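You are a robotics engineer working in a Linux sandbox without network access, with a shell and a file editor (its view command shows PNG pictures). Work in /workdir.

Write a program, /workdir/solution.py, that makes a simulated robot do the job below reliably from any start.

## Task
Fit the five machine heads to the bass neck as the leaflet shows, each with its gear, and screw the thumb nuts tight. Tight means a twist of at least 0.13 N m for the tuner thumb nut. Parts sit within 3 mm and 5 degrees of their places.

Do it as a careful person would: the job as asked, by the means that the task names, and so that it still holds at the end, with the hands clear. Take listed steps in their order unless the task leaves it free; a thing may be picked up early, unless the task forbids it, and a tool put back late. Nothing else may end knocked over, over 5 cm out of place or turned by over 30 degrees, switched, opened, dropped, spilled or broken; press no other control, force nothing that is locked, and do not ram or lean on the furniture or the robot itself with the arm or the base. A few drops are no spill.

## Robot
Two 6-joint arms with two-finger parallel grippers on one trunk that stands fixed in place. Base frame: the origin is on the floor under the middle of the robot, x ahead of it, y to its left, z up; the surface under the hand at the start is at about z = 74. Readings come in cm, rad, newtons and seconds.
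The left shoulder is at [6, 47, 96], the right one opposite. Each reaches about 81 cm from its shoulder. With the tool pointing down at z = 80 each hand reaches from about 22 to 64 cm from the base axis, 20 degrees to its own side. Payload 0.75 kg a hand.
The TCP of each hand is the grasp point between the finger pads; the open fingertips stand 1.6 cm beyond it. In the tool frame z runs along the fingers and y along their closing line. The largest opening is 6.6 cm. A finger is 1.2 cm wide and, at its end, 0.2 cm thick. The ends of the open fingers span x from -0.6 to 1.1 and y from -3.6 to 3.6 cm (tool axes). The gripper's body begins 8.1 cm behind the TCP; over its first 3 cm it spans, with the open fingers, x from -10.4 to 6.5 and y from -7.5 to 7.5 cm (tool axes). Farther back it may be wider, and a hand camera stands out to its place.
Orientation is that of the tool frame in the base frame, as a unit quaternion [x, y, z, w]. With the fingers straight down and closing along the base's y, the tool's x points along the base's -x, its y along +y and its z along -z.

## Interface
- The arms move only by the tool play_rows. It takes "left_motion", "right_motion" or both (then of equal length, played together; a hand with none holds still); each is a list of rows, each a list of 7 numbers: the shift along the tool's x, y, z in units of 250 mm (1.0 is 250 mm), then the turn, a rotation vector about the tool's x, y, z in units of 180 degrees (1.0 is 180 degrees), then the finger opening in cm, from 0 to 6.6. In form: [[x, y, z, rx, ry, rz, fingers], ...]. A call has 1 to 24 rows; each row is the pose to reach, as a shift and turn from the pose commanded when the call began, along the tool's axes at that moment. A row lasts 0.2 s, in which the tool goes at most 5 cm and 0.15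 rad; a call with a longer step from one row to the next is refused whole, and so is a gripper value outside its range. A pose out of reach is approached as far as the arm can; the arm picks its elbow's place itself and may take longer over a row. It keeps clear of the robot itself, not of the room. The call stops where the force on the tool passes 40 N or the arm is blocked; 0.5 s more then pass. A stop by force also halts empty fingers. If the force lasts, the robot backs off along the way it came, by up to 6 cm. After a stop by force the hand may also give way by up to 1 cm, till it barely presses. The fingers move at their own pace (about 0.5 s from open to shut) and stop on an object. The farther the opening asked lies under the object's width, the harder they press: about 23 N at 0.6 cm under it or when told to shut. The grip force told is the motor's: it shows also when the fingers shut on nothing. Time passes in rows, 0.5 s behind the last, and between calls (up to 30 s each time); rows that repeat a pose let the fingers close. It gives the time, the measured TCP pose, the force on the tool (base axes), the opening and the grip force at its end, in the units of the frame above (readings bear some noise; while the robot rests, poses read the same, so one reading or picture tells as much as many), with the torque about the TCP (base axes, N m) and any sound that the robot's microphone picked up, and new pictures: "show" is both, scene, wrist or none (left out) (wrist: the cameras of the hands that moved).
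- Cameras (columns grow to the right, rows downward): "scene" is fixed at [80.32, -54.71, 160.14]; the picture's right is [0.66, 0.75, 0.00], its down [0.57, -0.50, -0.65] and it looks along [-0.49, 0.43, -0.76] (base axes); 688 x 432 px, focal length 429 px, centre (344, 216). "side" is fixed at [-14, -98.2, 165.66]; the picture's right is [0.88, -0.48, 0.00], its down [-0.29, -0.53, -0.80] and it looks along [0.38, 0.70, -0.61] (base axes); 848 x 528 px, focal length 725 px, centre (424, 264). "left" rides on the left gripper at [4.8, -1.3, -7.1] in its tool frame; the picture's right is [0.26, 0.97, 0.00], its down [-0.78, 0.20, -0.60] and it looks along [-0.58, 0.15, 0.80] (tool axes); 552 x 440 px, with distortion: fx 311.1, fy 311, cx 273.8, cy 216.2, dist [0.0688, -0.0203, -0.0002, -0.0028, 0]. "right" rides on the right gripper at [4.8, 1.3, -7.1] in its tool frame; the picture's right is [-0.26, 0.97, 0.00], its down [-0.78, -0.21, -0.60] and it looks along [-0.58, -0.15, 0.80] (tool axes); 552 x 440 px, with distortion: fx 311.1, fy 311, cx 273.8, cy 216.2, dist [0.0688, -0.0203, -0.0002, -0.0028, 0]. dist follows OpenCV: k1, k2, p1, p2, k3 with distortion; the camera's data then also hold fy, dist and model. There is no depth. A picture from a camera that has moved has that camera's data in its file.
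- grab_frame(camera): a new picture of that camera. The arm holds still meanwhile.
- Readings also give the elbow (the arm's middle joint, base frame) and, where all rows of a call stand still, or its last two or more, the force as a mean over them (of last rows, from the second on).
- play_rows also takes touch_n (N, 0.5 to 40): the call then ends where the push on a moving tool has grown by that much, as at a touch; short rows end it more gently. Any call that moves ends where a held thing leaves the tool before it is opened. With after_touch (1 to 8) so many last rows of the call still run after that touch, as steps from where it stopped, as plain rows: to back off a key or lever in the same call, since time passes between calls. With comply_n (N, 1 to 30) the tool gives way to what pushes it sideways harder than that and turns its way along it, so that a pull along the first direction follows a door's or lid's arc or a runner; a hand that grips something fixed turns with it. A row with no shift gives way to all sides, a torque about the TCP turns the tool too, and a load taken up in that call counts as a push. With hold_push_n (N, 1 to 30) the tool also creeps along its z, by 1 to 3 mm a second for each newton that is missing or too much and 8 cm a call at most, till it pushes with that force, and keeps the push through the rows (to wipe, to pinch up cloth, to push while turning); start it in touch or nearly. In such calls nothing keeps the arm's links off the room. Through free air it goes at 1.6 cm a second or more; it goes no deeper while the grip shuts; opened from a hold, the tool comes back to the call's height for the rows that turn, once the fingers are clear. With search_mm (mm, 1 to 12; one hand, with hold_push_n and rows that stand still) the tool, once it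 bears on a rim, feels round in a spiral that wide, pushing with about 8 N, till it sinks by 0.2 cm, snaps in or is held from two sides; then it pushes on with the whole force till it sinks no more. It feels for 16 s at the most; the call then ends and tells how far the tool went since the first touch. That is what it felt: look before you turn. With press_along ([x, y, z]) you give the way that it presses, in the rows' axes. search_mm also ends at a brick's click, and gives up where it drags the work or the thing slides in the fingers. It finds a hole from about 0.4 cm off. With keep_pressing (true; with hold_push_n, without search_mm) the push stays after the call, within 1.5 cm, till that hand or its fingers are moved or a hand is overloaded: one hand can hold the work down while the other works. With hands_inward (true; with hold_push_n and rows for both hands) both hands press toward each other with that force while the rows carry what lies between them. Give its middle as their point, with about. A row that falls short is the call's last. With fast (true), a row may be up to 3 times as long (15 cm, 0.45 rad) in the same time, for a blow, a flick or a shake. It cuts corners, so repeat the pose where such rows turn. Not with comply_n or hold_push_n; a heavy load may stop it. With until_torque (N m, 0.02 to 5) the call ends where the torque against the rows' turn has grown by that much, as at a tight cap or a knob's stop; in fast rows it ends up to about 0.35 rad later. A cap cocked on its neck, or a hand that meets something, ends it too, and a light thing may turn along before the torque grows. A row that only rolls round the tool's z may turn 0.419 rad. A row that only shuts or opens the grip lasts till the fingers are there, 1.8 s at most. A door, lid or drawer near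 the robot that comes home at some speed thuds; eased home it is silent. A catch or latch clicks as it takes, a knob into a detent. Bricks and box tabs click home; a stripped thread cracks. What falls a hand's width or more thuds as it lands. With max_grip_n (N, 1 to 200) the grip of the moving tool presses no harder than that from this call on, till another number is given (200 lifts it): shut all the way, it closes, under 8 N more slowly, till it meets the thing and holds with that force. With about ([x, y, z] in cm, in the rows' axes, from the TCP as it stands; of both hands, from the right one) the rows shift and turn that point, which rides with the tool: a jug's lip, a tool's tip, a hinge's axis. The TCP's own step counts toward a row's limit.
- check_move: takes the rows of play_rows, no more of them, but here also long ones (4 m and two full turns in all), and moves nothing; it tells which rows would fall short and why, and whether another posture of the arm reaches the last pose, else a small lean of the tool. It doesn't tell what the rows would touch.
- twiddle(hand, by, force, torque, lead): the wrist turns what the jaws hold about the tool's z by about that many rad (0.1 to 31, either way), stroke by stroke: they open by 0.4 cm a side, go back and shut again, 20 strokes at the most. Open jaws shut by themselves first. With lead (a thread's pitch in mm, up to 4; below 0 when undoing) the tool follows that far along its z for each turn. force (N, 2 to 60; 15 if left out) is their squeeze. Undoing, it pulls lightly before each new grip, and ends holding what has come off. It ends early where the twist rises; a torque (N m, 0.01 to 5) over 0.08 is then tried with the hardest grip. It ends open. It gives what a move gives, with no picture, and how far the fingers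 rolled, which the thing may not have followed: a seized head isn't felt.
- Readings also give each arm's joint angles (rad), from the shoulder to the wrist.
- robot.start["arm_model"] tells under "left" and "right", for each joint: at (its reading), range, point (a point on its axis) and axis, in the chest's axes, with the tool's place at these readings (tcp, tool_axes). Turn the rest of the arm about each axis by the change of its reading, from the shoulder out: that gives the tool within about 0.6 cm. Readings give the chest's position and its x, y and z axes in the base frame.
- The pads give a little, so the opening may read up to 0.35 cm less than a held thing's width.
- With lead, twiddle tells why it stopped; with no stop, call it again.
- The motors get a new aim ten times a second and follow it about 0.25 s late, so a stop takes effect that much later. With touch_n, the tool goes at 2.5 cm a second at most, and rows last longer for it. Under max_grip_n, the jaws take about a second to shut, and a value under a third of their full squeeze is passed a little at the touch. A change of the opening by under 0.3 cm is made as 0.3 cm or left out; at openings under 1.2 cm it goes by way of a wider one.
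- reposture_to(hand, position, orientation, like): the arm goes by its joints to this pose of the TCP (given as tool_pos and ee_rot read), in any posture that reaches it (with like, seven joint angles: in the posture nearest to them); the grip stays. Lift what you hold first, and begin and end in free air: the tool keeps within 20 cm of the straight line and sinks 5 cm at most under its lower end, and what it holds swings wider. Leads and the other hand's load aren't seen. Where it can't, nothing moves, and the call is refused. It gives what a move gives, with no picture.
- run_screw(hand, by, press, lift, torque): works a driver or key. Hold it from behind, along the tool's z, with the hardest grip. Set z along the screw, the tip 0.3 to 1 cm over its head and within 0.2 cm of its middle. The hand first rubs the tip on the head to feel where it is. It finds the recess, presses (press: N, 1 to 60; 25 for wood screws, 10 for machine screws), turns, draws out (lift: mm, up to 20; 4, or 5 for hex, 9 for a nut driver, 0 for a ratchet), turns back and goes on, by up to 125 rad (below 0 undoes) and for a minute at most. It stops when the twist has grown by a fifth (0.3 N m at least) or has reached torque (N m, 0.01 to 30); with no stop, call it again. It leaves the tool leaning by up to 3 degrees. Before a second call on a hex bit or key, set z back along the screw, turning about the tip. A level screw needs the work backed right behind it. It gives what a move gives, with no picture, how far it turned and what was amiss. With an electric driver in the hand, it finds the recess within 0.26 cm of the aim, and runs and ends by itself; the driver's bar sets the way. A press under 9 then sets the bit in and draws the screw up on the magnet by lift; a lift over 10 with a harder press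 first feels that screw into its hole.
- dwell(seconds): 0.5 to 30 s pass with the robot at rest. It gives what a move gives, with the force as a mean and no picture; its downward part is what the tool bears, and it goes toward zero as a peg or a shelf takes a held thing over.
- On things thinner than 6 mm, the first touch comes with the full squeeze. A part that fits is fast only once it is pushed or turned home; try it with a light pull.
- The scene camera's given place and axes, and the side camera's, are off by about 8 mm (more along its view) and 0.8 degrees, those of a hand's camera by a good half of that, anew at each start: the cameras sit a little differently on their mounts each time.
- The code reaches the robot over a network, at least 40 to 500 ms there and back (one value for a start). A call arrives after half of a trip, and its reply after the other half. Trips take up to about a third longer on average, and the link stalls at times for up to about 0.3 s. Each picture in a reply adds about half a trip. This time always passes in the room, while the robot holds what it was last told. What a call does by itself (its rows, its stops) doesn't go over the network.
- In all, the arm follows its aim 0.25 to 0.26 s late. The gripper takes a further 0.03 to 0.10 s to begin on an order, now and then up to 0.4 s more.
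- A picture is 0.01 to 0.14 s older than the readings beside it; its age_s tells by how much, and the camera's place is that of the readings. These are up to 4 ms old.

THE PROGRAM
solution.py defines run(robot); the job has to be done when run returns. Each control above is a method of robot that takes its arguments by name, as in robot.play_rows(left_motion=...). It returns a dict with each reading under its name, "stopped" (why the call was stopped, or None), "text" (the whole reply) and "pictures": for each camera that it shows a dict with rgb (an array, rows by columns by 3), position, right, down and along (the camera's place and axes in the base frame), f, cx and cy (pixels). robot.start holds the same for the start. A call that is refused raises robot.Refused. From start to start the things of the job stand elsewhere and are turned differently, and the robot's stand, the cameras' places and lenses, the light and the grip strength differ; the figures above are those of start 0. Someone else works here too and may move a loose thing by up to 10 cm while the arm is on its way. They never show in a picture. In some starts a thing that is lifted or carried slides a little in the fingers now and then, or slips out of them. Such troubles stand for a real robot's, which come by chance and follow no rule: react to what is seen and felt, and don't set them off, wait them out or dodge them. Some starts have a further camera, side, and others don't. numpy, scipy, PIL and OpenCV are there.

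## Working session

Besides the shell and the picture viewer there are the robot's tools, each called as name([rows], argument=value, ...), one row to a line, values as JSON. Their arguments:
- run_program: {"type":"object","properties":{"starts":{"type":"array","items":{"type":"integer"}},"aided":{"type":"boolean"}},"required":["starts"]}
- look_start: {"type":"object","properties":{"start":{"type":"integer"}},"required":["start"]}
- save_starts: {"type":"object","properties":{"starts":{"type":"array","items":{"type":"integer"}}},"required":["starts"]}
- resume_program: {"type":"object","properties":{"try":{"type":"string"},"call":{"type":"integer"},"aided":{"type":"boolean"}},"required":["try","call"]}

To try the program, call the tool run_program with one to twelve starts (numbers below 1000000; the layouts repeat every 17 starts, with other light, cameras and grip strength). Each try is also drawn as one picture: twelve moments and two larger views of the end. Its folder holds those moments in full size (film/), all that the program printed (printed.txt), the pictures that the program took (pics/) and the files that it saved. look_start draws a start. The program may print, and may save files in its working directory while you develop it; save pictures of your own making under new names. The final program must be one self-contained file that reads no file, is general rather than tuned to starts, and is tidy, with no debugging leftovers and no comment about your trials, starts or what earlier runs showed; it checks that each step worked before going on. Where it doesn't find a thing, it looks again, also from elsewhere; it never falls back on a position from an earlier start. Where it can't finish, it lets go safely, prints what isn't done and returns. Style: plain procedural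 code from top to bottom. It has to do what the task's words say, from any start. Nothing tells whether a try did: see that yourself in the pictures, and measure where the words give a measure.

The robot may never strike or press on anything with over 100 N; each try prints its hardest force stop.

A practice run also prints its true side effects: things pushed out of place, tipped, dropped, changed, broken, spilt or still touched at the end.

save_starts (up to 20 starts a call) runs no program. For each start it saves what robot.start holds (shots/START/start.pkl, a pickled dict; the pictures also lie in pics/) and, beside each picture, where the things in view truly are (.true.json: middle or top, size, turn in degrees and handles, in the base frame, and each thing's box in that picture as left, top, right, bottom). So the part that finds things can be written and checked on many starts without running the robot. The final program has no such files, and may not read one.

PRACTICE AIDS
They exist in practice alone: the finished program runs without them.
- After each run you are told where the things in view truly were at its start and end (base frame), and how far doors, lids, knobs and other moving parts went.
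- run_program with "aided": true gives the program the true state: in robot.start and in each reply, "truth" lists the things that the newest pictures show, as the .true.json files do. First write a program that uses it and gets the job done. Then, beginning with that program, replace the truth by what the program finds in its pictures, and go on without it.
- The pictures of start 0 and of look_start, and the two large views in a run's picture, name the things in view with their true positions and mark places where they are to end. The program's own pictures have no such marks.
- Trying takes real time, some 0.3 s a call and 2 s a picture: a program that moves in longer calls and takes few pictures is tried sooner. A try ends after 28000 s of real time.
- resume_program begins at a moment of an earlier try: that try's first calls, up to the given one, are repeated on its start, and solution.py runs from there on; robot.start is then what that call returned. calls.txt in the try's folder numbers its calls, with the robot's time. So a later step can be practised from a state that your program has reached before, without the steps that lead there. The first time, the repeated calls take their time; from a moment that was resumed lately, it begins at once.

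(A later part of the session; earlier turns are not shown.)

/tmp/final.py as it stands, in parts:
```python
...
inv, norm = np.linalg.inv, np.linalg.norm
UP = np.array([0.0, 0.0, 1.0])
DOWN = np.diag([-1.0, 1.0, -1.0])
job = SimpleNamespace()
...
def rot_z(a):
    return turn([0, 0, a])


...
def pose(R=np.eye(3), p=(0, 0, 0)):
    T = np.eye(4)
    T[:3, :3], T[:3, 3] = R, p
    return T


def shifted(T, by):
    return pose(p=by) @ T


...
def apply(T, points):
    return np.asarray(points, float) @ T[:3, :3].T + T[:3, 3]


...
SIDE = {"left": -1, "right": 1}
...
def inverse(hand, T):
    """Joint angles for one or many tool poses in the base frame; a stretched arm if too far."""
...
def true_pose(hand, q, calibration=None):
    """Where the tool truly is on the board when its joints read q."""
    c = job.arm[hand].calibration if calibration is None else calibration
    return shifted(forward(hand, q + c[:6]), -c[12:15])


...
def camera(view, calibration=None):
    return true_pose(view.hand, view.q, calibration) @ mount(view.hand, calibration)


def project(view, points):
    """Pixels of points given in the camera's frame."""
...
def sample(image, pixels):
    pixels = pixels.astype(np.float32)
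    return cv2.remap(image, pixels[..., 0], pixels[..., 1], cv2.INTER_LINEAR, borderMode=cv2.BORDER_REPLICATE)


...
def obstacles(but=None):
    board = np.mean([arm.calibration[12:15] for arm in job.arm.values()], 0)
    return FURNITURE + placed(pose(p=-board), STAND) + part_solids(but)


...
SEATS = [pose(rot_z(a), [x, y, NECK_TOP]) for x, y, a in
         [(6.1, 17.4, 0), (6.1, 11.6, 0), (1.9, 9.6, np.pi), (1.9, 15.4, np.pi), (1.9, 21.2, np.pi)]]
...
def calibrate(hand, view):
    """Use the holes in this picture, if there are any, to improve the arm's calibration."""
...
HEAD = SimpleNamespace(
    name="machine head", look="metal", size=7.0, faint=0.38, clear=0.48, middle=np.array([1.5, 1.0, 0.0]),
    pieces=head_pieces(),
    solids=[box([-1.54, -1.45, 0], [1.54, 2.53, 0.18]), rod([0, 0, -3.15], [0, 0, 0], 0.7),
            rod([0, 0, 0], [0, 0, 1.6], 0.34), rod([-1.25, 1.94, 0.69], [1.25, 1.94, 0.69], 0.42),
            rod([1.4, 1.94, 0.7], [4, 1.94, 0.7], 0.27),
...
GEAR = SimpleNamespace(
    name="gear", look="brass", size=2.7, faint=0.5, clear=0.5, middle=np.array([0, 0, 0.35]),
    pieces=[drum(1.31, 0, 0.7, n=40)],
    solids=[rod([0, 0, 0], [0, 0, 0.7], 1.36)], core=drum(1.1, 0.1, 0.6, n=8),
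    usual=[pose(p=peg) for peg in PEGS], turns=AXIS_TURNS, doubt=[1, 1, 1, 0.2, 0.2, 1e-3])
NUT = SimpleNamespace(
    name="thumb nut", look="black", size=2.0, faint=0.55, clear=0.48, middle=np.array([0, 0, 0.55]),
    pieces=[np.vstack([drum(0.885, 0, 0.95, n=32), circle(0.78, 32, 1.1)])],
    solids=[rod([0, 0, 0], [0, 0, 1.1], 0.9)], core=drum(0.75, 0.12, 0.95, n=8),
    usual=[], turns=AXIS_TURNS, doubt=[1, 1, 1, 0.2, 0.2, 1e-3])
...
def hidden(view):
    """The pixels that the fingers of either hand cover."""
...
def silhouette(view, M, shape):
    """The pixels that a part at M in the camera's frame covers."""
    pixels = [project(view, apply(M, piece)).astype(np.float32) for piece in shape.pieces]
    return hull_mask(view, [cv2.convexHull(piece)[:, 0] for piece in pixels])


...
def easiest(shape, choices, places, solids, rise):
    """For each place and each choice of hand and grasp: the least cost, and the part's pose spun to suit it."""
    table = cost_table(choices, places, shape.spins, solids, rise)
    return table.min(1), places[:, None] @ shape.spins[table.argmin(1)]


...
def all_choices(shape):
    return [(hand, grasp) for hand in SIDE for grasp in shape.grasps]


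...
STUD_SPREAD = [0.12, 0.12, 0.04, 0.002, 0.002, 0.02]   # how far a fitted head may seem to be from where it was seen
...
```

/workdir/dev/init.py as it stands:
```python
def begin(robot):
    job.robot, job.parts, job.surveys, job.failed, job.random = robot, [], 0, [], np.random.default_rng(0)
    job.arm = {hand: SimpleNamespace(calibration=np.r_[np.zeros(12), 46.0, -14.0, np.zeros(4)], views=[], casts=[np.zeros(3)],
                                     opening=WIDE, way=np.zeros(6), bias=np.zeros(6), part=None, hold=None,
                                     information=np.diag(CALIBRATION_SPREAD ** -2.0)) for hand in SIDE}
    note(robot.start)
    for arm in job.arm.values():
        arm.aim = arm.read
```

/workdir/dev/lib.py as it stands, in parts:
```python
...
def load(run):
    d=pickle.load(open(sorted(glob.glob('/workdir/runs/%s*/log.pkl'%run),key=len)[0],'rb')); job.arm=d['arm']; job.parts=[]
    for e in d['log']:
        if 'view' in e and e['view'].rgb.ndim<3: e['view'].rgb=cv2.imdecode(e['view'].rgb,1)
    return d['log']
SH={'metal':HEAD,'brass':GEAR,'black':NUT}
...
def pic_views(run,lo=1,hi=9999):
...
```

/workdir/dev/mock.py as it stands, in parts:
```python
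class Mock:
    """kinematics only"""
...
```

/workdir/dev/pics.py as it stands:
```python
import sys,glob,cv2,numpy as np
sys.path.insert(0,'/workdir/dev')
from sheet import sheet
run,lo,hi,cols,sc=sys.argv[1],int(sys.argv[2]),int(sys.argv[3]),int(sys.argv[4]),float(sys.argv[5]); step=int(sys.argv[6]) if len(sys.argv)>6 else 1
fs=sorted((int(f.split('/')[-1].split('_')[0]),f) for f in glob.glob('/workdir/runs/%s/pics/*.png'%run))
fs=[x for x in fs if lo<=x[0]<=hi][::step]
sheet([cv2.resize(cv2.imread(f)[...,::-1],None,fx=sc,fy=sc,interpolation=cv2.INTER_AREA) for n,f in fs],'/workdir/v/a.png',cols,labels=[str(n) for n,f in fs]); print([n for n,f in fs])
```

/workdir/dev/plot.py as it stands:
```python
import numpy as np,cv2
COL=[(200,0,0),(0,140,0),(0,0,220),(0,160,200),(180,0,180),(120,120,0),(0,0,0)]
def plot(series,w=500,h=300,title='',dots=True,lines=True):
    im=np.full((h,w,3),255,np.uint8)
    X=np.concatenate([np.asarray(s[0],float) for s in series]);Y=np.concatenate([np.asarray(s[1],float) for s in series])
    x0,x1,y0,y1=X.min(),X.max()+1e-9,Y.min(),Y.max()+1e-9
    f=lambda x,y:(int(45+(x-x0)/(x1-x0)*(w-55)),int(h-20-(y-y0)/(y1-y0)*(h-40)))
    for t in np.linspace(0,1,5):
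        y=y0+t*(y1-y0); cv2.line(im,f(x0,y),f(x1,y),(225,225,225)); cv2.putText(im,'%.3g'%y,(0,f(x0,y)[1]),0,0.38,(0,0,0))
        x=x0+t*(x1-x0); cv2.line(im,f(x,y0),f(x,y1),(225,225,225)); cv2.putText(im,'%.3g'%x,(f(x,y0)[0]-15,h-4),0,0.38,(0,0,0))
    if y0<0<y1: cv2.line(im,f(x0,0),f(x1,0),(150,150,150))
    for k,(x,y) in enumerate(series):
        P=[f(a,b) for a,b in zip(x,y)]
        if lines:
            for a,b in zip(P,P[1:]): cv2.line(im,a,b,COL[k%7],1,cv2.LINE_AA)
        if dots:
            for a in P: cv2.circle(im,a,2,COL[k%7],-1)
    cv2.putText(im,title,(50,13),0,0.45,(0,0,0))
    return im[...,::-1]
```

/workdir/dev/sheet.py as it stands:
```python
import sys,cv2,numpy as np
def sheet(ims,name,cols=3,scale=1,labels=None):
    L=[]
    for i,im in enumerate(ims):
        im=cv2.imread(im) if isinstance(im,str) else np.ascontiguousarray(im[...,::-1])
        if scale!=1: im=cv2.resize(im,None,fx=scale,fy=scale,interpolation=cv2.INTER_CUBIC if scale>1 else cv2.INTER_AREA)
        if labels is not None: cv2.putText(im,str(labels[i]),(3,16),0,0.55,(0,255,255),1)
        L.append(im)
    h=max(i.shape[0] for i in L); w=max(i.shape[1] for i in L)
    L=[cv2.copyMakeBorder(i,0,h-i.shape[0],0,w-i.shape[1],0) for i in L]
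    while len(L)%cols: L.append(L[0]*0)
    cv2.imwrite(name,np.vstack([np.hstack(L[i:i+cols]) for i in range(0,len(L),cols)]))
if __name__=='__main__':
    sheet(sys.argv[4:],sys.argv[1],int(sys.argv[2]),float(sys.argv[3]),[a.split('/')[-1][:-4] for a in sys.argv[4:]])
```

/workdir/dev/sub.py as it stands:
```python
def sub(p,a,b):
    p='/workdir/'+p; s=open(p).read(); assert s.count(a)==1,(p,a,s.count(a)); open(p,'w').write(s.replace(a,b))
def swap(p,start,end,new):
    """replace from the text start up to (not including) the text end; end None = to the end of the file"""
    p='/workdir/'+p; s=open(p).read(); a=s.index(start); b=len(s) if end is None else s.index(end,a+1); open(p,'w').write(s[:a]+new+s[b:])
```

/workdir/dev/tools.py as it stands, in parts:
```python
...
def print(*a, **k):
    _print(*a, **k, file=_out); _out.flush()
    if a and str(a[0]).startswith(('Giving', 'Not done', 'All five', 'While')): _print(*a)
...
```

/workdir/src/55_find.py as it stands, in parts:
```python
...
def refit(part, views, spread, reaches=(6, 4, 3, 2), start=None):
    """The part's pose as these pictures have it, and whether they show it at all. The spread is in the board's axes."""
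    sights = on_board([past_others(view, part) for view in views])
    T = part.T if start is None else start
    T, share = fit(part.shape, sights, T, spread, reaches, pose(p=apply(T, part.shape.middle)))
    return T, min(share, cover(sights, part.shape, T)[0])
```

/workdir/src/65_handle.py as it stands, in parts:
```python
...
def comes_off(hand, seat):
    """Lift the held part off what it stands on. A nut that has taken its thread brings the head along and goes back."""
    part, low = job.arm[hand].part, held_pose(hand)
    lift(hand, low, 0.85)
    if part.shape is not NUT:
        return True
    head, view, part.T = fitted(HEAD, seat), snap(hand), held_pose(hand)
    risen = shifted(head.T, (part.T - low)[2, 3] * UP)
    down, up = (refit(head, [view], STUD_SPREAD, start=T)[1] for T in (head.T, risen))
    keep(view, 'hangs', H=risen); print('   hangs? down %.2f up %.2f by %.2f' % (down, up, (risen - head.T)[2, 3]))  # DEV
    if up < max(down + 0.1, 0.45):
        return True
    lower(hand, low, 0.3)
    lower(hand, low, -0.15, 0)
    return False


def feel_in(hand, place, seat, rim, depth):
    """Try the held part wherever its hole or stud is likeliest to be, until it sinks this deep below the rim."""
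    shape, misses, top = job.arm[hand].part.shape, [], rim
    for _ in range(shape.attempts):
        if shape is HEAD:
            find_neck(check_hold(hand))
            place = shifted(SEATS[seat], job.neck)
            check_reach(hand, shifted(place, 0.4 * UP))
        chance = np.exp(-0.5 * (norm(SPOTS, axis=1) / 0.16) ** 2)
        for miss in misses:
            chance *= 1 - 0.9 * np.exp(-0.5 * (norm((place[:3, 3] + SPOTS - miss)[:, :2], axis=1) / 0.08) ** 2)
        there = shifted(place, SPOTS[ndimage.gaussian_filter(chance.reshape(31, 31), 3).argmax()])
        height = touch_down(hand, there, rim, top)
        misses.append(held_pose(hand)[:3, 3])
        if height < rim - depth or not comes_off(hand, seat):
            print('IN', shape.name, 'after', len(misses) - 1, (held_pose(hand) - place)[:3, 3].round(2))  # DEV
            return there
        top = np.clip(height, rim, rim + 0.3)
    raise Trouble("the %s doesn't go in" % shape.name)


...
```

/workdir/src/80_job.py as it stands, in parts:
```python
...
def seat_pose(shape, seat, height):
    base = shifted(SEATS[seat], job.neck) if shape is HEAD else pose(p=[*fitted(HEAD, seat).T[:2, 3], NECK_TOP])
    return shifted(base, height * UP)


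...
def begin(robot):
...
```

```bash
cd /workdir && grep "hangs?" runs/*/out.txt | awk '{d=$4;u=$6; n[$1]++; if(u>d) print $1,d,u,$8} END{c=0; for(k in n) c+=n[k]; print c}' ; cat > /tmp/c233.py <<'EOF'
exec(open('/workdir/dev/lib.py').read())
run='057_start233'
class R: pass
r=R(); q=np.array([0.,0,1.5,0,1.5,0]); r.start=Mock({h:q for h in SIDE}).start; begin(r)
V=pic_views(run,1,75)
for v in V:
    ok=len(job.arm[v.hand].views)<10 and calibrate(v.hand,v)
    print(v.n,v.hand,ok,end='; ')
for h in SIDE: print(h,job.arm[h].calibration.round(3))
pickle.dump({h:job.arm[h].calibration for h in SIDE},open('/tmp/c233.pkl','wb'))
EOF
python3 /tmp/c233.py
```

```text
runs/045_start14/out.txt: 0.89 0.90 0.92
runs/045_start7/out.txt: 0.14 0.61 0.88
runs/045_start9/out.txt: 0.10 0.29 0.72
runs/045_start9/out.txt: 0.09 0.27 0.65
runs/045_start9/out.txt: 0.07 0.13 0.69
runs/045_start9/out.txt: 0.08 0.26 1.03
runs/045_start9/out.txt: 0.09 0.25 0.90
runs/048_start29/out.txt: 0.14 0.28 0.67
308
3 left False; 6 left True; 9 left True; 11 left True; 14 left True; 16 left True; 19 left True; 21 left True; 24 left True; 26 left True; 32 right True; 34 right True; 37 right True; 39 right True; 42 right True; 44 right True; 47 right True; 49 right True; 52 right True; 54 right True; 57 right False; 59 right False; 62 right False; 64 right False; 67 right False; 69 right False; 75 left True; left [  0.006  -0.002   0.004  -0.025   0.006   0.029  -0.099   0.168   0.952  -0.     -0.001  -0.002  57.862 -17.231   0.265  -0.013  -0.062  -0.042]
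right [  0.012  -0.007   0.002  -0.022   0.016  -0.02   -0.542   0.22   -0.575  -0.005   0.006   0.004  57.754 -17.186   0.319   0.013   0.03   -0.037]
```

```bash
cd /workdir && grep -h "hangs?" runs/*/out.txt | awk '{print $3,$5}' | sort -n | head -24 | tr '\n' ';'; echo; grep -n -B1 -A3 "hangs? down 0.1[04] \|hangs? down 0.0" runs/045_start9/out.txt runs/048_start29/out.txt | grep -v "lower\|lift" | cut -c1-140 | head -30; cat > /tmp/v.py <<'EOF'
exec(open('/workdir/dev/lib.py').read())
ims=[];lab=[]
for run in ['045_start7','045_start9','048_start29']:
    try: L=load(run)
    except Exception as e: print(run,e); continue
    txt=[l for l in open('/workdir/runs/%s/out.txt'%run) if 'hangs?' in l]
    H=[e for e in L if e['tag']=='hangs']
    for e,l in zip(H,txt):
        if float(l.split()[2])<0.3: ims.append(cv2.resize(e['view'].rgb,None,fx=0.62,fy=0.62)); lab.append('%s %d %s'%(run[4:],e['n'],l.split()[2]))
sheet(ims,'v/a.png',4,labels=lab)
EOF
python3 /tmp/v.py
```

```text
0.07 0.13;0.08 0.08;0.08 0.26;0.09 0.25;0.09 0.27;0.10 0.29;0.11 0.11;0.14 0.28;0.14 0.61;0.27 0.21;0.30 0.26;0.31 0.18;0.33 0.13;0.33 0.21;0.33 0.22;0.35 0.19;0.36 0.10;0.36 0.17;0.36 0.22;0.37 0.21;0.38 0.16;0.38 0.22;0.38 0.23;0.39 0.11;
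runs/045_start9/out.txt:389:   hangs? down 0.10 up 0.29 by 0.72
--
runs/045_start9/out.txt:396:   hangs? down 0.09 up 0.27 by 0.65
--
runs/045_start9/out.txt:403:   hangs? down 0.08 up 0.08 by 0.69
--
runs/045_start9/out.txt:412:   hangs? down 0.07 up 0.13 by 0.69
--
runs/045_start9/out.txt:420:   hangs? down 0.08 up 0.26 by 1.03
--
runs/045_start9/out.txt:437:   hangs? down 0.09 up 0.25 by 0.90
--
runs/048_start29/out.txt:976:   hangs? down 0.14 up 0.28 by 0.67
```

View /workdir/v/a.png

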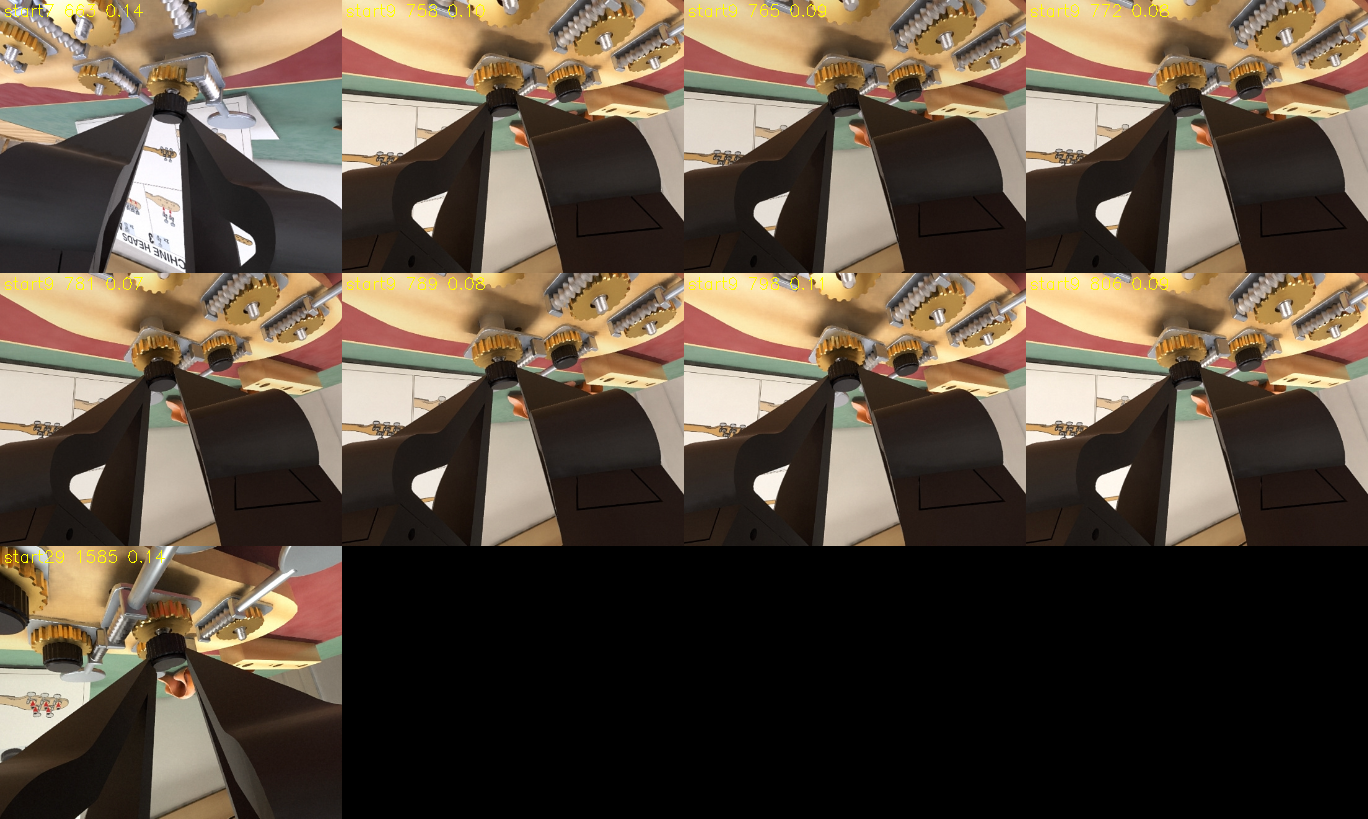

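```bash
cd /workdir && cat > dev/mk_hang.py <<'EOF'
exec(open('/workdir/dev/lib.py').read())
import os
cases=[]
for f in sorted(glob.glob('/workdir/runs/0*/out.txt')):
    run=f.split('/')[-2]
    txt=[l for l in open(f) if 'hangs?' in l]
    if not txt or not os.path.exists(f[:-7]+'log.pkl'): continue
    d=pickle.load(open(f[:-7]+'log.pkl','rb')); ref=None; k=0
    for e in d['log']:
        if e['tag']=='stud': ref=e
        if e['tag']=='hangs' and ref is not None:
            l=txt[k].split(); k+=1
            cases.append(dict(run=run,n=e['n'],cal={h:d['arm'][h].calibration for h in SIDE},ref=ref['view'],view=e['view'],parts=e['parts'],by=float(l[6]),risen=e['H'],hang=float(l[2])<0.2,old=(float(l[2]),float(l[4]))))
pickle.dump(cases,open('/tmp/hang.pkl','wb')); print(len(cases),sum(c['hang'] for c in cases))
EOF
python3 dev/mk_hang.py; cat > dev/mk_hang2.py <<'EOF'
exec(open('/workdir/dev/lib.py').read())
cal=pickle.load(open('/tmp/c233.pkl','rb'))
job.arm={h:SimpleNamespace(calibration=cal[h],part=None) for h in SIDE}; job.neck=np.zeros(3)
V=pic_views('057_start233',2189,2306)
for v in V: v.width=1.6; v.other=(inverse('left',pose(rot_z(-0.3)@DOWN,[27,42,100])),6.6)
job.parts=[SimpleNamespace(shape=HEAD,T=SEATS[k].copy(),seat=k) for k in range(5)]
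for p in job.parts[:1]:
    T,q=refit(p,V[:1],[0.3,0.3,0.1,0.002,0.002,0.04],(10,8,6,4,3,2)); print(q,(T-p.T)[:3,3]); p.T=T
job.parts+=[SimpleNamespace(shape=GEAR,T=seat_pose(GEAR,k,GEAR.level),seat=k) for k in range(5)]
cases=pickle.load(open('/tmp/hang.pkl','rb')); cases=[c for c in cases if '233' not in c['run']]
z0=true_pose('right',V[0].q)[2,3]
for v in V[1:]:
    t=true_pose('right',v.q); by=t[2,3]-z0+1.4
    print(v.n,(t-true_pose('right',V[0].q))[:3,3].round(2))
    nut=SimpleNamespace(shape=NUT,seat=None,T=pose(p=apply(t,[0.39,0,1.5])-0.55*UP))
    cases.append(dict(run='057_start233',n=v.n,cal=cal,ref=V[0],view=v,parts=[(p.shape.look,p.T,p.seat) for p in job.parts+[nut]],by=by,risen=shifted(job.parts[0].T,by*UP),hang=v.n>=2290,old=(0,0)))
pickle.dump(cases,open('/tmp/hang.pkl','wb'))
EOF
python3 dev/mk_hang2.py
```

```text
308 9
0.30489707 [0.217 0.249 0.009]
2196 [-0.25  0.6  -0.45]
2203 [ 0.08  0.17 -0.31]
2211 [ 0.22  0.24 -0.24]
2219 [ 0.05 -0.1  -0.66]
2227 [ 0.31  0.29 -0.15]
2236 [0.01 0.37 0.14]
2244 [ 0.04  0.06 -0.14]
2250 [-0.03  0.15  0.12]
2259 [-0.03  0.03  0.53]
2266 [ 0.29  0.24 -0.07]
2274 [-0.14  0.4  -0.44]
2281 [-0.    0.25 -0.47]
2290 [-0.13 -0.09  0.08]
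2298 [-0.04  0.11 -0.04]
2306 [-0.27 -0.08 -0.49]
```

```bash
cd /workdir && cat > dev/t_hang.py <<'EOF'
exec(open('/workdir/dev/lib.py').read())
cases=pickle.load(open('/tmp/hang.pkl','rb'))
def resemblance(before, view, nut, middle, rise):
    """How much the picture shows around the risen middle what the earlier one showed around the middle."""
    patches=[]
    for v, point, half in (before, middle, 1.6), (view, middle + rise * UP, 1.9):
        steps = np.arange(-half, half + 0.01, 0.05)
        pixels = project(v, apply(inv(camera(v)), point) + np.stack(np.meshgrid(steps, steps, [0]), -1)[:, :, 0])
        patches.append((sample(cv2.GaussianBlur(v.rgb, (0, 0), 1.0), pixels), sample(cover_, pixels)))
    return cv2.matchTemplate(patches[1][0], patches[0][0], cv2.TM_CCOEFF_NORMED, mask=((patches[0][1]|patches[1][1][6:-6,6:-6])==0).astype(np.uint8)).max()
rows=[]
for c in cases:
    job.arm={h:SimpleNamespace(calibration=c['cal'][h],part=None) for h in SIDE}
    for v in (c['ref'],c['view']):
        if v.rgb.ndim<3: v.rgb=cv2.imdecode(v.rgb,1)
    job.parts=[SimpleNamespace(shape=SH[a],T=T,seat=s) for a,T,s in c['parts']]
    head=min((p for p in job.parts if p.shape is HEAD),key=lambda p:norm((p.T-c['risen'])[:2,3]))
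    nut=min((p for p in job.parts if p.shape is NUT),key=lambda p:norm((p.T-c['risen'])[:2,3]))
    view=c['view']; mid=head.T[:3,3]+0.5*UP
    cover_=hidden(view)|cv2.dilate(silhouette(view,inv(camera(view))@nut.T,NUT),np.ones((7,7),np.uint8))
    down=refit(head,[view],STUD_SPREAD)[1]; up=refit(head,[view],STUD_SPREAD,start=c['risen'])[1]
    rows.append((c['hang'],down,up,resemblance(c['ref'],view,nut,mid,0),resemblance(c['ref'],view,nut,mid,c['by']),c['by'],c['run'],c['n']))
def pr(r): print('%d fit %.2f %.2f ncc %.2f %.2f by %.2f %s %d'%r)
for r in rows:
    if r[0]: pr(r)
print('lowest fit'); [pr(r) for r in sorted((r for r in rows if not r[0]),key=lambda r:r[1])[:10]]
print('lowest ncc'); [pr(r) for r in sorted((r for r in rows if not r[0]),key=lambda r:r[3])[:8]]
print('lowest ncc diff'); [pr(r) for r in sorted((r for r in rows if not r[0]),key=lambda r:r[3]-r[4])[:8]]
EOF
python3 dev/t_hang.py
```

```text
1 fit 0.13 0.62 ncc 0.23 0.47 by 0.88 045_start7 663
1 fit 0.10 0.29 ncc 0.40 0.53 by 0.72 045_start9 758
1 fit 0.09 0.27 ncc 0.42 0.41 by 0.65 045_start9 765
1 fit 0.09 0.12 ncc 0.44 0.37 by 0.69 045_start9 772
1 fit 0.06 0.13 ncc 0.46 0.32 by 0.69 045_start9 781
1 fit 0.09 0.26 ncc 0.47 0.45 by 1.03 045_start9 789
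1 fit 0.11 0.12 ncc 0.38 0.37 by 0.12 045_start9 798
1 fit 0.09 0.25 ncc 0.46 0.43 by 0.90 045_start9 806
1 fit 0.14 0.34 ncc 0.56 0.62 by 0.67 048_start29 1585
1 fit 0.03 0.23 ncc 0.19 0.51 by 1.48 057_start233 2290
1 fit 0.07 0.27 ncc 0.24 0.43 by 1.36 057_start233 2298
1 fit 0.10 0.30 ncc 0.26 0.46 by 0.91 057_start233 2306
lowest fit
0 fit 0.27 0.22 ncc 0.82 0.59 by 0.68 050_start33 596
0 fit 0.30 0.26 ncc 0.91 0.54 by 0.80 045_start1 834
0 fit 0.31 0.17 ncc 0.87 0.46 by 0.80 055_start114 993
0 fit 0.33 0.14 ncc 0.81 0.30 by 0.69 055_start109 815
0 fit 0.33 0.23 ncc 0.95 0.57 by 0.71 045_start9 743
0 fit 0.33 0.21 ncc 0.76 0.25 by 0.75 045_start7 830
0 fit 0.35 0.21 ncc 0.94 0.53 by 0.75 045_start9 729
0 fit 0.36 0.23 ncc 0.91 0.51 by 0.74 045_start9 722
0 fit 0.36 0.17 ncc 0.86 0.47 by 0.93 055_start113 620
0 fit 0.37 0.10 ncc 0.63 0.26 by 0.70 055_start109 808
lowest ncc
0 fit 0.86 0.56 ncc 0.37 0.42 by 0.82 050_start33 905
0 fit 0.59 0.41 ncc 0.47 0.30 by 0.94 044_start0 1042
0 fit 0.76 0.69 ncc 0.48 0.60 by 0.80 044_start13 847
0 fit 0.81 0.19 ncc 0.54 0.37 by 0.98 050_start24 1460
0 fit 0.63 0.12 ncc 0.61 0.45 by 0.92 044_start0 621
0 fit 0.71 0.69 ncc 0.64 0.57 by 0.85 044_start16 845
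0 fit 0.89 0.80 ncc 0.64 0.76 by 0.66 044_start0 1210
0 fit 0.83 0.77 ncc 0.64 0.71 by 0.81 044_start13 1020
lowest ncc diff
0 fit 0.89 0.47 ncc 0.56 0.69 by 0.86 050_start31 1217
0 fit 0.76 0.69 ncc 0.48 0.60 by 0.80 044_start13 847
0 fit 0.89 0.80 ncc 0.64 0.76 by 0.66 044_start0 1210
0 fit 0.88 0.87 ncc 0.56 0.67 by 0.87 050_start30 1104
0 fit 0.81 0.79 ncc 0.65 0.74 by 0.72 050_start30 768
0 fit 0.93 0.38 ncc 0.72 0.80 by 0.96 044_start5 1098
0 fit 0.83 0.77 ncc 0.64 0.71 by 0.81 044_start13 1020
0 fit 0.78 0.74 ncc 0.84 0.89 by 0.83 050_start17 1293
```

```bash
cd /workdir && python3 - <<'EOF'
exec(open('/workdir/dev/sub.py').read())
sub('src/65_handle.py','''    if up < max(down + 0.1, 0.45):
''','''    if up <= down + 0.1 * (down > 0.2):
''')
import glob,re
for f in sorted(glob.glob('/workdir/runs/0[45][0-9]_start*/out.txt')):
    last=None
    for l in open(f):
        if 'stud q' in l: last=l.strip()
        if l.startswith('IN ') and 'machine' not in l and last and float(last.split()[2])<=0.45: print(f.split('/')[-2],last,'|',l.strip())
        if 'doesn\'t go in' in l and 'machine' not in l: print(f.split('/')[-2],last,'|',l.strip())
EOF
awk 'NR%40==0 && $2>700 && $2<3500' runs/057_start233/calls.txt | tr '\n' ';'; python3 dev/pics.py 057_start233 420 800 6 0.42 2
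```

```text
042_start10 stud q 0.45 [ 0.   -0.02  0.05] | IN gear after 0 [ 0.1  -0.06  0.05]
042_start10 stud q 0.82 [0.06 0.01 0.06] | Trying again: the gear doesn't go in
042_start10 stud q 0.73 [0.05 0.02 0.03] | Trying again: the gear doesn't go in
042_start10 stud q 0.69 [0.06 0.   0.04] | Trying again: the gear doesn't go in
042_start10 stud q 0.65 [ 0.06 -0.03  0.03] | Trying again: the gear doesn't go in
042_start10 stud q 0.65 [ 0.08 -0.02  0.05] | Trying again: the gear doesn't go in
042_start14 stud q 0.32 [ 0.17  0.03 -0.02] | IN thumb nut after 0 [ 0.11  0.04 -0.03]
042_start15 stud q 0.29 [0.04 0.   0.06] | IN thumb nut after 0 [0.03 0.11 0.01]
042_start2 stud q 0.23 [ 0.06 -0.16  0.12] | IN thumb nut after 0 [ 0.16  0.07 -0.13]
042_start2 stud q 0.36 [ 0.03 -0.14  0.02] | IN thumb nut after 0 [ 0.05 -0.05 -0.02]
042_start2 stud q 0.52 [-0.07  0.09  0.01] | Trying again: the thumb nut doesn't go in
042_start2 stud q 0.03 [-0.05  0.   -0.  ] | IN thumb nut after 0 [ 0.05 -0.02 -1.25]
042_start2 stud q 0.03 [0.01 0.03 0.  ] | IN thumb nut after 0 [ 0.25  0.16 -0.17]
042_start2 stud q 0.03 [-0.03  0.   -0.  ] | IN thumb nut after 1 [ 0.09  0.13 -0.09]
042_start5 stud q 0.44 [ 0.15 -0.14  0.05] | IN thumb nut after 1 [ 0.08 -0.05 -0.02]
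042_start6 stud q 0.29 [ 0.05 -0.05  0.05] | IN gear after 0 [ 0.23 -0.06  0.13]
042_start8 stud q 0.45 [-0.   -0.03  0.04] | IN thumb nut after 1 [ 0.03  0.03 -0.02]
042_start9 stud q 0.23 [ 0.01 -0.04  0.13] | IN thumb nut after 0 [0.09 0.08 0.08]
042_start9 stud q 0.41 [0.1  0.09 0.02] | IN thumb nut after 0 [ 0.14  0.11 -0.05]
042_start9 stud q 0.38 [0.13 0.03 0.11] | Trying again: the thumb nut doesn't go in
045_start1 stud q 0.34 [ 0.1  -0.06 -0.03] | IN thumb nut after 0 [ 0.11  0.02 -0.03]
045_start10 stud q 0.00 [0. 0. 0.] | IN thumb nut after 0 [ 0.17 -0.06 -0.06]
045_start11 stud q 0.43 [ 0.13  0.05 -0.07] | IN thumb nut after 0 [-0.01  0.09 -0.  ]
045_start11 stud q 0.41 [0.08 0.01 0.01] | IN thumb nut after 0 [ 0.06  0.12 -0.05]
045_start14 stud q 0.31 [ 0.2  -0.09 -0.11] | IN thumb nut after 0 [ 0.09 -0.05 -0.06]
045_start4 stud q 0.35 [ 0.11 -0.12  0.06] | IN thumb nut after 0 [ 0.03 -0.    0.04]
045_start6 stud q 0.42 [0.06 0.02 0.04] | IN thumb nut after 0 [ 0.04  0.08 -0.  ]
045_start7 stud q 0.39 [0.29 0.02 0.01] | IN thumb nut after 0 [0.23 0.08 0.07]
045_start8 stud q 0.44 [ 0.08 -0.07  0.07] | IN thumb nut after 0 [ 0.14  0.03 -0.05]
045_start9 stud q 0.34 [ 0.1   0.07 -0.01] | IN thumb nut after 11 [-0.18  0.    0.33]
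048_start29 stud q 0.45 [-0.03  0.03  0.06] | IN thumb nut after 1 [ 0.07  0.15 -0.03]
048_start29 stud q 0.41 [ 0.25  0.15 -0.07] | IN thumb nut after 0 [ 0.07  0.11 -0.04]
050_start19 stud q 0.40 [ 0.14  0.08 -0.03] | IN thumb nut after 1 [ 0.    0.09 -0.02]
050_start19 stud q 0.38 [ 0.11 -0.01  0.04] | IN thumb nut after 0 [ 0.07  0.08 -0.04]
050_start20 stud q 0.45 [0.04 0.06 0.01] | IN thumb nut after 0 [-0.04  0.07  0.01]
050_start33 stud q 0.33 [-0.01 -0.02  0.1 ] | IN thumb nut after 0 [ 0.14 -0.05 -0.2 ]
050_start33 stud q 0.45 [ 0.14 -0.09  0.08] | IN thumb nut after 0 [ 0.13  0.04 -0.29]
050_start63 stud q 0.45 [ 0.1   0.24 -0.05] | IN thumb nut after 5 [-0.05 -0.06  0.01]
050_start63 stud q 0.64 [0.06 0.08 0.12] | Trying again: the thumb nut doesn't go in
055_start102 stud q 0.42 [-0.   -0.05  0.05] | IN gear after 0 [ 0.03 -0.03  0.17]
055_start105 stud q 0.38 [ 0.08 -0.04  0.01] | IN thumb nut after 0 [0.06 0.09 0.03]
055_start109 stud q 0.37 [ 0.06 -0.07 -0.02] | IN thumb nut after 1 [-0.01  0.    0.01]
055_start111 stud q 0.37 [ 0.13  0.05 -0.07] | IN thumb nut after 2 [-0.01 -0.07  0.16]
055_start112 stud q 0.43 [0.11 0.04 0.01] | IN thumb nut after 0 [-0.03  0.05  0.06]
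055_start113 stud q 0.39 [0.   0.03 0.09] | IN thumb nut after 1 [0.06 0.12 0.04]
055_start114 stud q 0.42 [ 0.16  0.22 -0.03] | IN thumb nut after 1 [0.05 0.1  0.02]
055_start114 stud q 0.34 [ 0.08  0.15 -0.07] | IN thumb nut after 0 [ 0.01  0.1  -0.02]
320 760.1 s play_rows;360 846.1 s play_rows;400 925.5 s play_rows;440 1004.6 s play_rows;480 1082.3 s play_rows;520 1157.6 s play_rows;560 1210.6 s play_rows;600 1287.0 s play_rows;640 1370.7 s play_rows;680 1425.4 s play_rows;720 1493.9 s play_rows;760 1553.2 s play_rows;800 1608.6 s play_rows;840 1679.9 s play_rows;880 1753.5 s play_rows;920 1863.8 s play_rows;960 1931.6 s play_rows;1000 2007.0 s play_rows;1040 2059.9 s play_rows;1080 2129.5 s play_rows;1120 2214.7 s play_rows;1160 2298.0 s play_rows;1200 2366.9 s play_rows;1240 2438.8 s play_rows;1280 2501.4 s play_rows;1320 2598.3 s play_rows;1360 2679.3 s play_rows;1400 2764.7 s play_rows;1440 2864.1 s play_rows;1480 2946.3 s play_rows;1520 3044.6 s play_rows;1560 3117.8 s play_rows;1600 3172.3 s play_rows;1640 3239.8 s play_rows;1680 3344.3 s play_rows;1720 3417.8 s play_rows;1760 3466.5 s play_rows;[420, 425, 430, 439, 450, 468, 478, 485, 496, 504, 508, 514, 526, 541, 546, 550, 554, 562, 571, 584, 597, 612, 624, 634, 638, 642, 647, 651, 656, 661, 665, 673, 677, 689, 701, 715, 729, 744, 765, 769, 773, 784, 795]
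```

View /workdir/v/a.png

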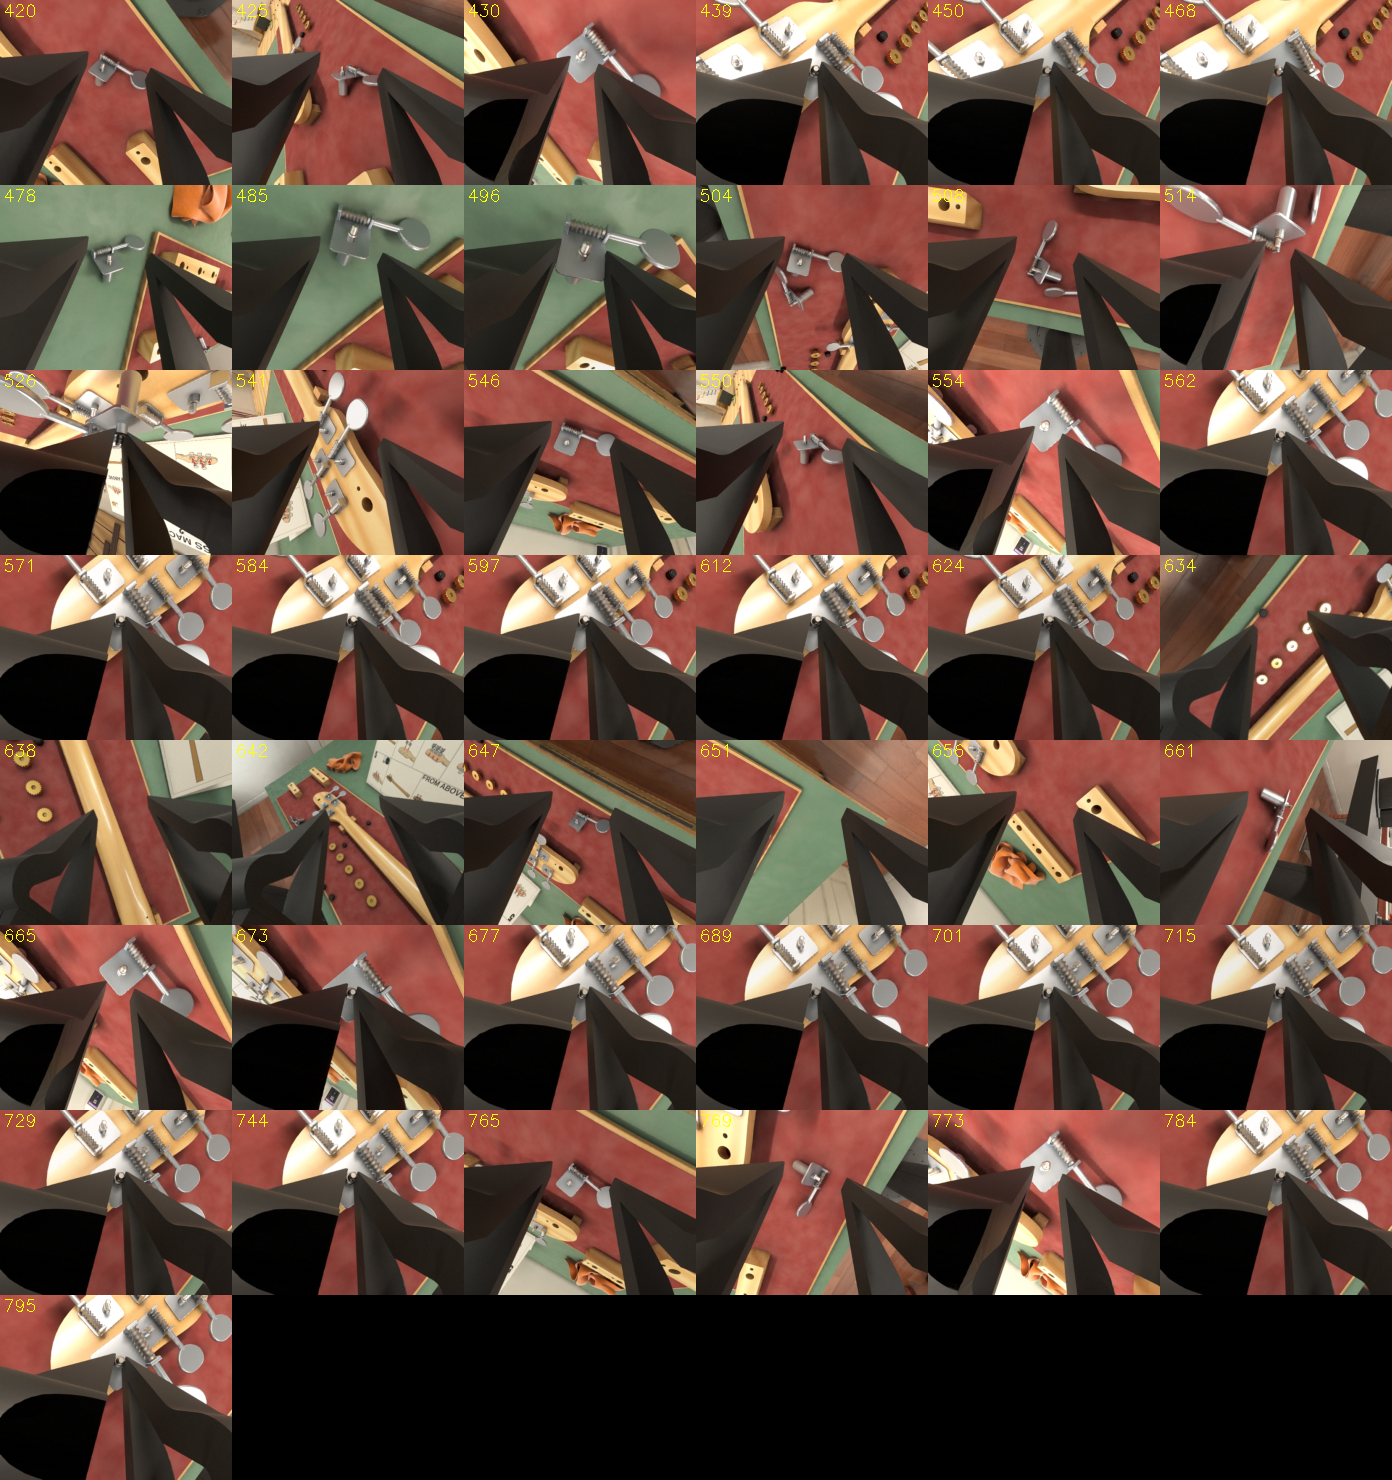

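```bash
cd /workdir && cat > /tmp/g.py <<'EOF'
exec(open('/workdir/dev/lib.py').read())
cal=pickle.load(open('/tmp/c233.pkl','rb'))
job.arm={h:SimpleNamespace(calibration=cal[h],part=None) for h in SIDE}; job.neck=np.zeros(3); job.failed=[]
for seat in (4,3):
  job.parts=[SimpleNamespace(shape=HEAD,T=SEATS[k].copy(),seat=k) for k in range(seat)]
  goal=seat_pose(HEAD,seat,0); ch=all_choices(HEAD)
  costs,ends=easiest(HEAD,ch,np.array([goal,shifted(goal,0.4*UP)]),obstacles(),HEAD.rise)
  higher=np.isinf(costs[0])&[g.name=='plate' for _,g in ch]; c=np.where(higher,costs[1],costs[0])
  print('seat',seat,np.isfinite(c).sum()); cnt=Counter()
  for k in np.argsort(c)[:400]:
    h,g=ch[k]
    if np.isfinite(c[k]) and cnt[h,g.name]<6:
        cnt[h,g.name]+=1; T=goal@g.T
        print('  %.2f'%c[k],h,g.name,'lean %.0f'%np.degrees(np.arccos(-T[2,2])),'x',T[:3,0].round(2),'z',T[:3,2].round(2),'higher' if higher[k] else '')
EOF
python3 /tmp/g.py; grep -h "^PLAN.*machine head [34]" runs/05[05]_start*/out.txt | awk '{print $6,$7,$8,$9=="and"?"worm":""}' | sort | uniq -c
```

```text
seat 4 125
  0.72 left stud and worm lean 50 x [ 0.64 -0.    0.77] z [ 0.77 -0.   -0.64] 
  0.75 left stud and worm lean 54 x [ 0.59 -0.    0.81] z [ 0.81 -0.   -0.59] 
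  0.75 left stud and worm lean 46 x [ 0.69 -0.    0.72] z [ 0.72 -0.   -0.69] 
  0.76 left stud and worm lean 50 x [-0.64  0.   -0.77] z [ 0.77 -0.   -0.64] 
  0.76 left stud and worm lean 54 x [-0.59  0.   -0.81] z [ 0.81 -0.   -0.59] 
  0.81 left stud and worm lean 58 x [-0.53  0.   -0.85] z [ 0.85 -0.   -0.53] 
  1.05 left paddle lean 35 x [ 0.82 -0.    0.57] z [ 0.57 -0.   -0.82] 
  1.09 left stud lean 35 x [ 0.5  -0.65  0.57] z [ 0.35 -0.46 -0.82] 
  1.10 left stud lean 35 x [ 0.76 -0.31  0.57] z [ 0.53 -0.22 -0.82] 
  1.11 left stud lean 35 x [-0.65  0.5  -0.57] z [ 0.46 -0.35 -0.82] 
  1.11 left paddle lean 35 x [-0.82  0.   -0.57] z [ 0.57 -0.   -0.82] 
  1.11 left stud lean 35 x [-0.58  0.58 -0.57] z [ 0.41 -0.41 -0.82] 
  1.12 left paddle lean 46 x [ 0.69 -0.    0.72] z [ 0.72 -0.   -0.69] 
  1.12 left paddle lean 46 x [-0.69  0.   -0.72] z [ 0.72 -0.   -0.69] 
  1.12 left stud lean 35 x [-0.71  0.41 -0.57] z [ 0.5  -0.29 -0.82] 
  1.13 left stud lean 35 x [ 0.41 -0.71  0.57] z [ 0.29 -0.5  -0.82] 
  1.98 right paddle lean 46 x [ 0.69 -0.    0.72] z [ 0.72 -0.   -0.69] 
  2.11 right paddle lean 46 x [-0.69  0.   -0.72] z [ 0.72 -0.   -0.69] 
seat 3 73
  0.76 right stud and worm lean 50 x [ 0.64 -0.    0.77] z [ 0.77 -0.   -0.64] 
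  0.79 right stud and worm lean 54 x [ 0.59 -0.    0.81] z [ 0.81 -0.   -0.59] 
  0.80 right stud and worm lean 54 x [-0.59  0.   -0.81] z [ 0.81 -0.   -0.59] 
  0.80 right stud and worm lean 46 x [ 0.69 -0.    0.72] z [ 0.72 -0.   -0.69] 
  0.81 right stud and worm lean 50 x [-0.64  0.   -0.77] z [ 0.77 -0.   -0.64] 
  0.85 right stud and worm lean 58 x [-0.53  0.   -0.85] z [ 0.85 -0.   -0.53] 
  0.98 right paddle lean 35 x [ 0.82 -0.    0.57] z [ 0.57 -0.   -0.82] 
  0.99 right paddle lean 35 x [-0.82  0.   -0.57] z [ 0.57 -0.   -0.82] 
  1.12 right paddle lean 46 x [ 0.69 -0.    0.72] z [ 0.72 -0.   -0.69] 
  1.12 right paddle lean 46 x [-0.69  0.   -0.72] z [ 0.72 -0.   -0.69] 
  1.38 left stud lean 46 x [ 0.42 -0.55  0.72] z [ 0.44 -0.57 -0.69] 
  1.40 left stud lean 46 x [-0.49  0.49 -0.72] z [ 0.51 -0.51 -0.69] 
  1.41 left stud lean 46 x [-0.55  0.42 -0.72] z [ 0.57 -0.44 -0.69] 
  1.41 left stud lean 46 x [ 0.6  -0.35  0.72] z [ 0.62 -0.36 -0.69] 
  1.42 left stud lean 50 x [-0.56  0.32 -0.77] z [ 0.66 -0.38 -0.64] 
  1.47 left stud lean 46 x [-0.42  0.55 -0.72] z [ 0.44 -0.57 -0.69] 
  1.64 right paddle lean 20 x [ 0.94 -0.    0.34] z [ 0.34 -0.   -0.94] 
     18 3 left plate 
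     10 3 left stud 
      1 3 left stud worm
      2 3 right plate 
     25 4 left plate 
      2 4 left post 
      4 4 left stud 
      4 4 left stud worm
```

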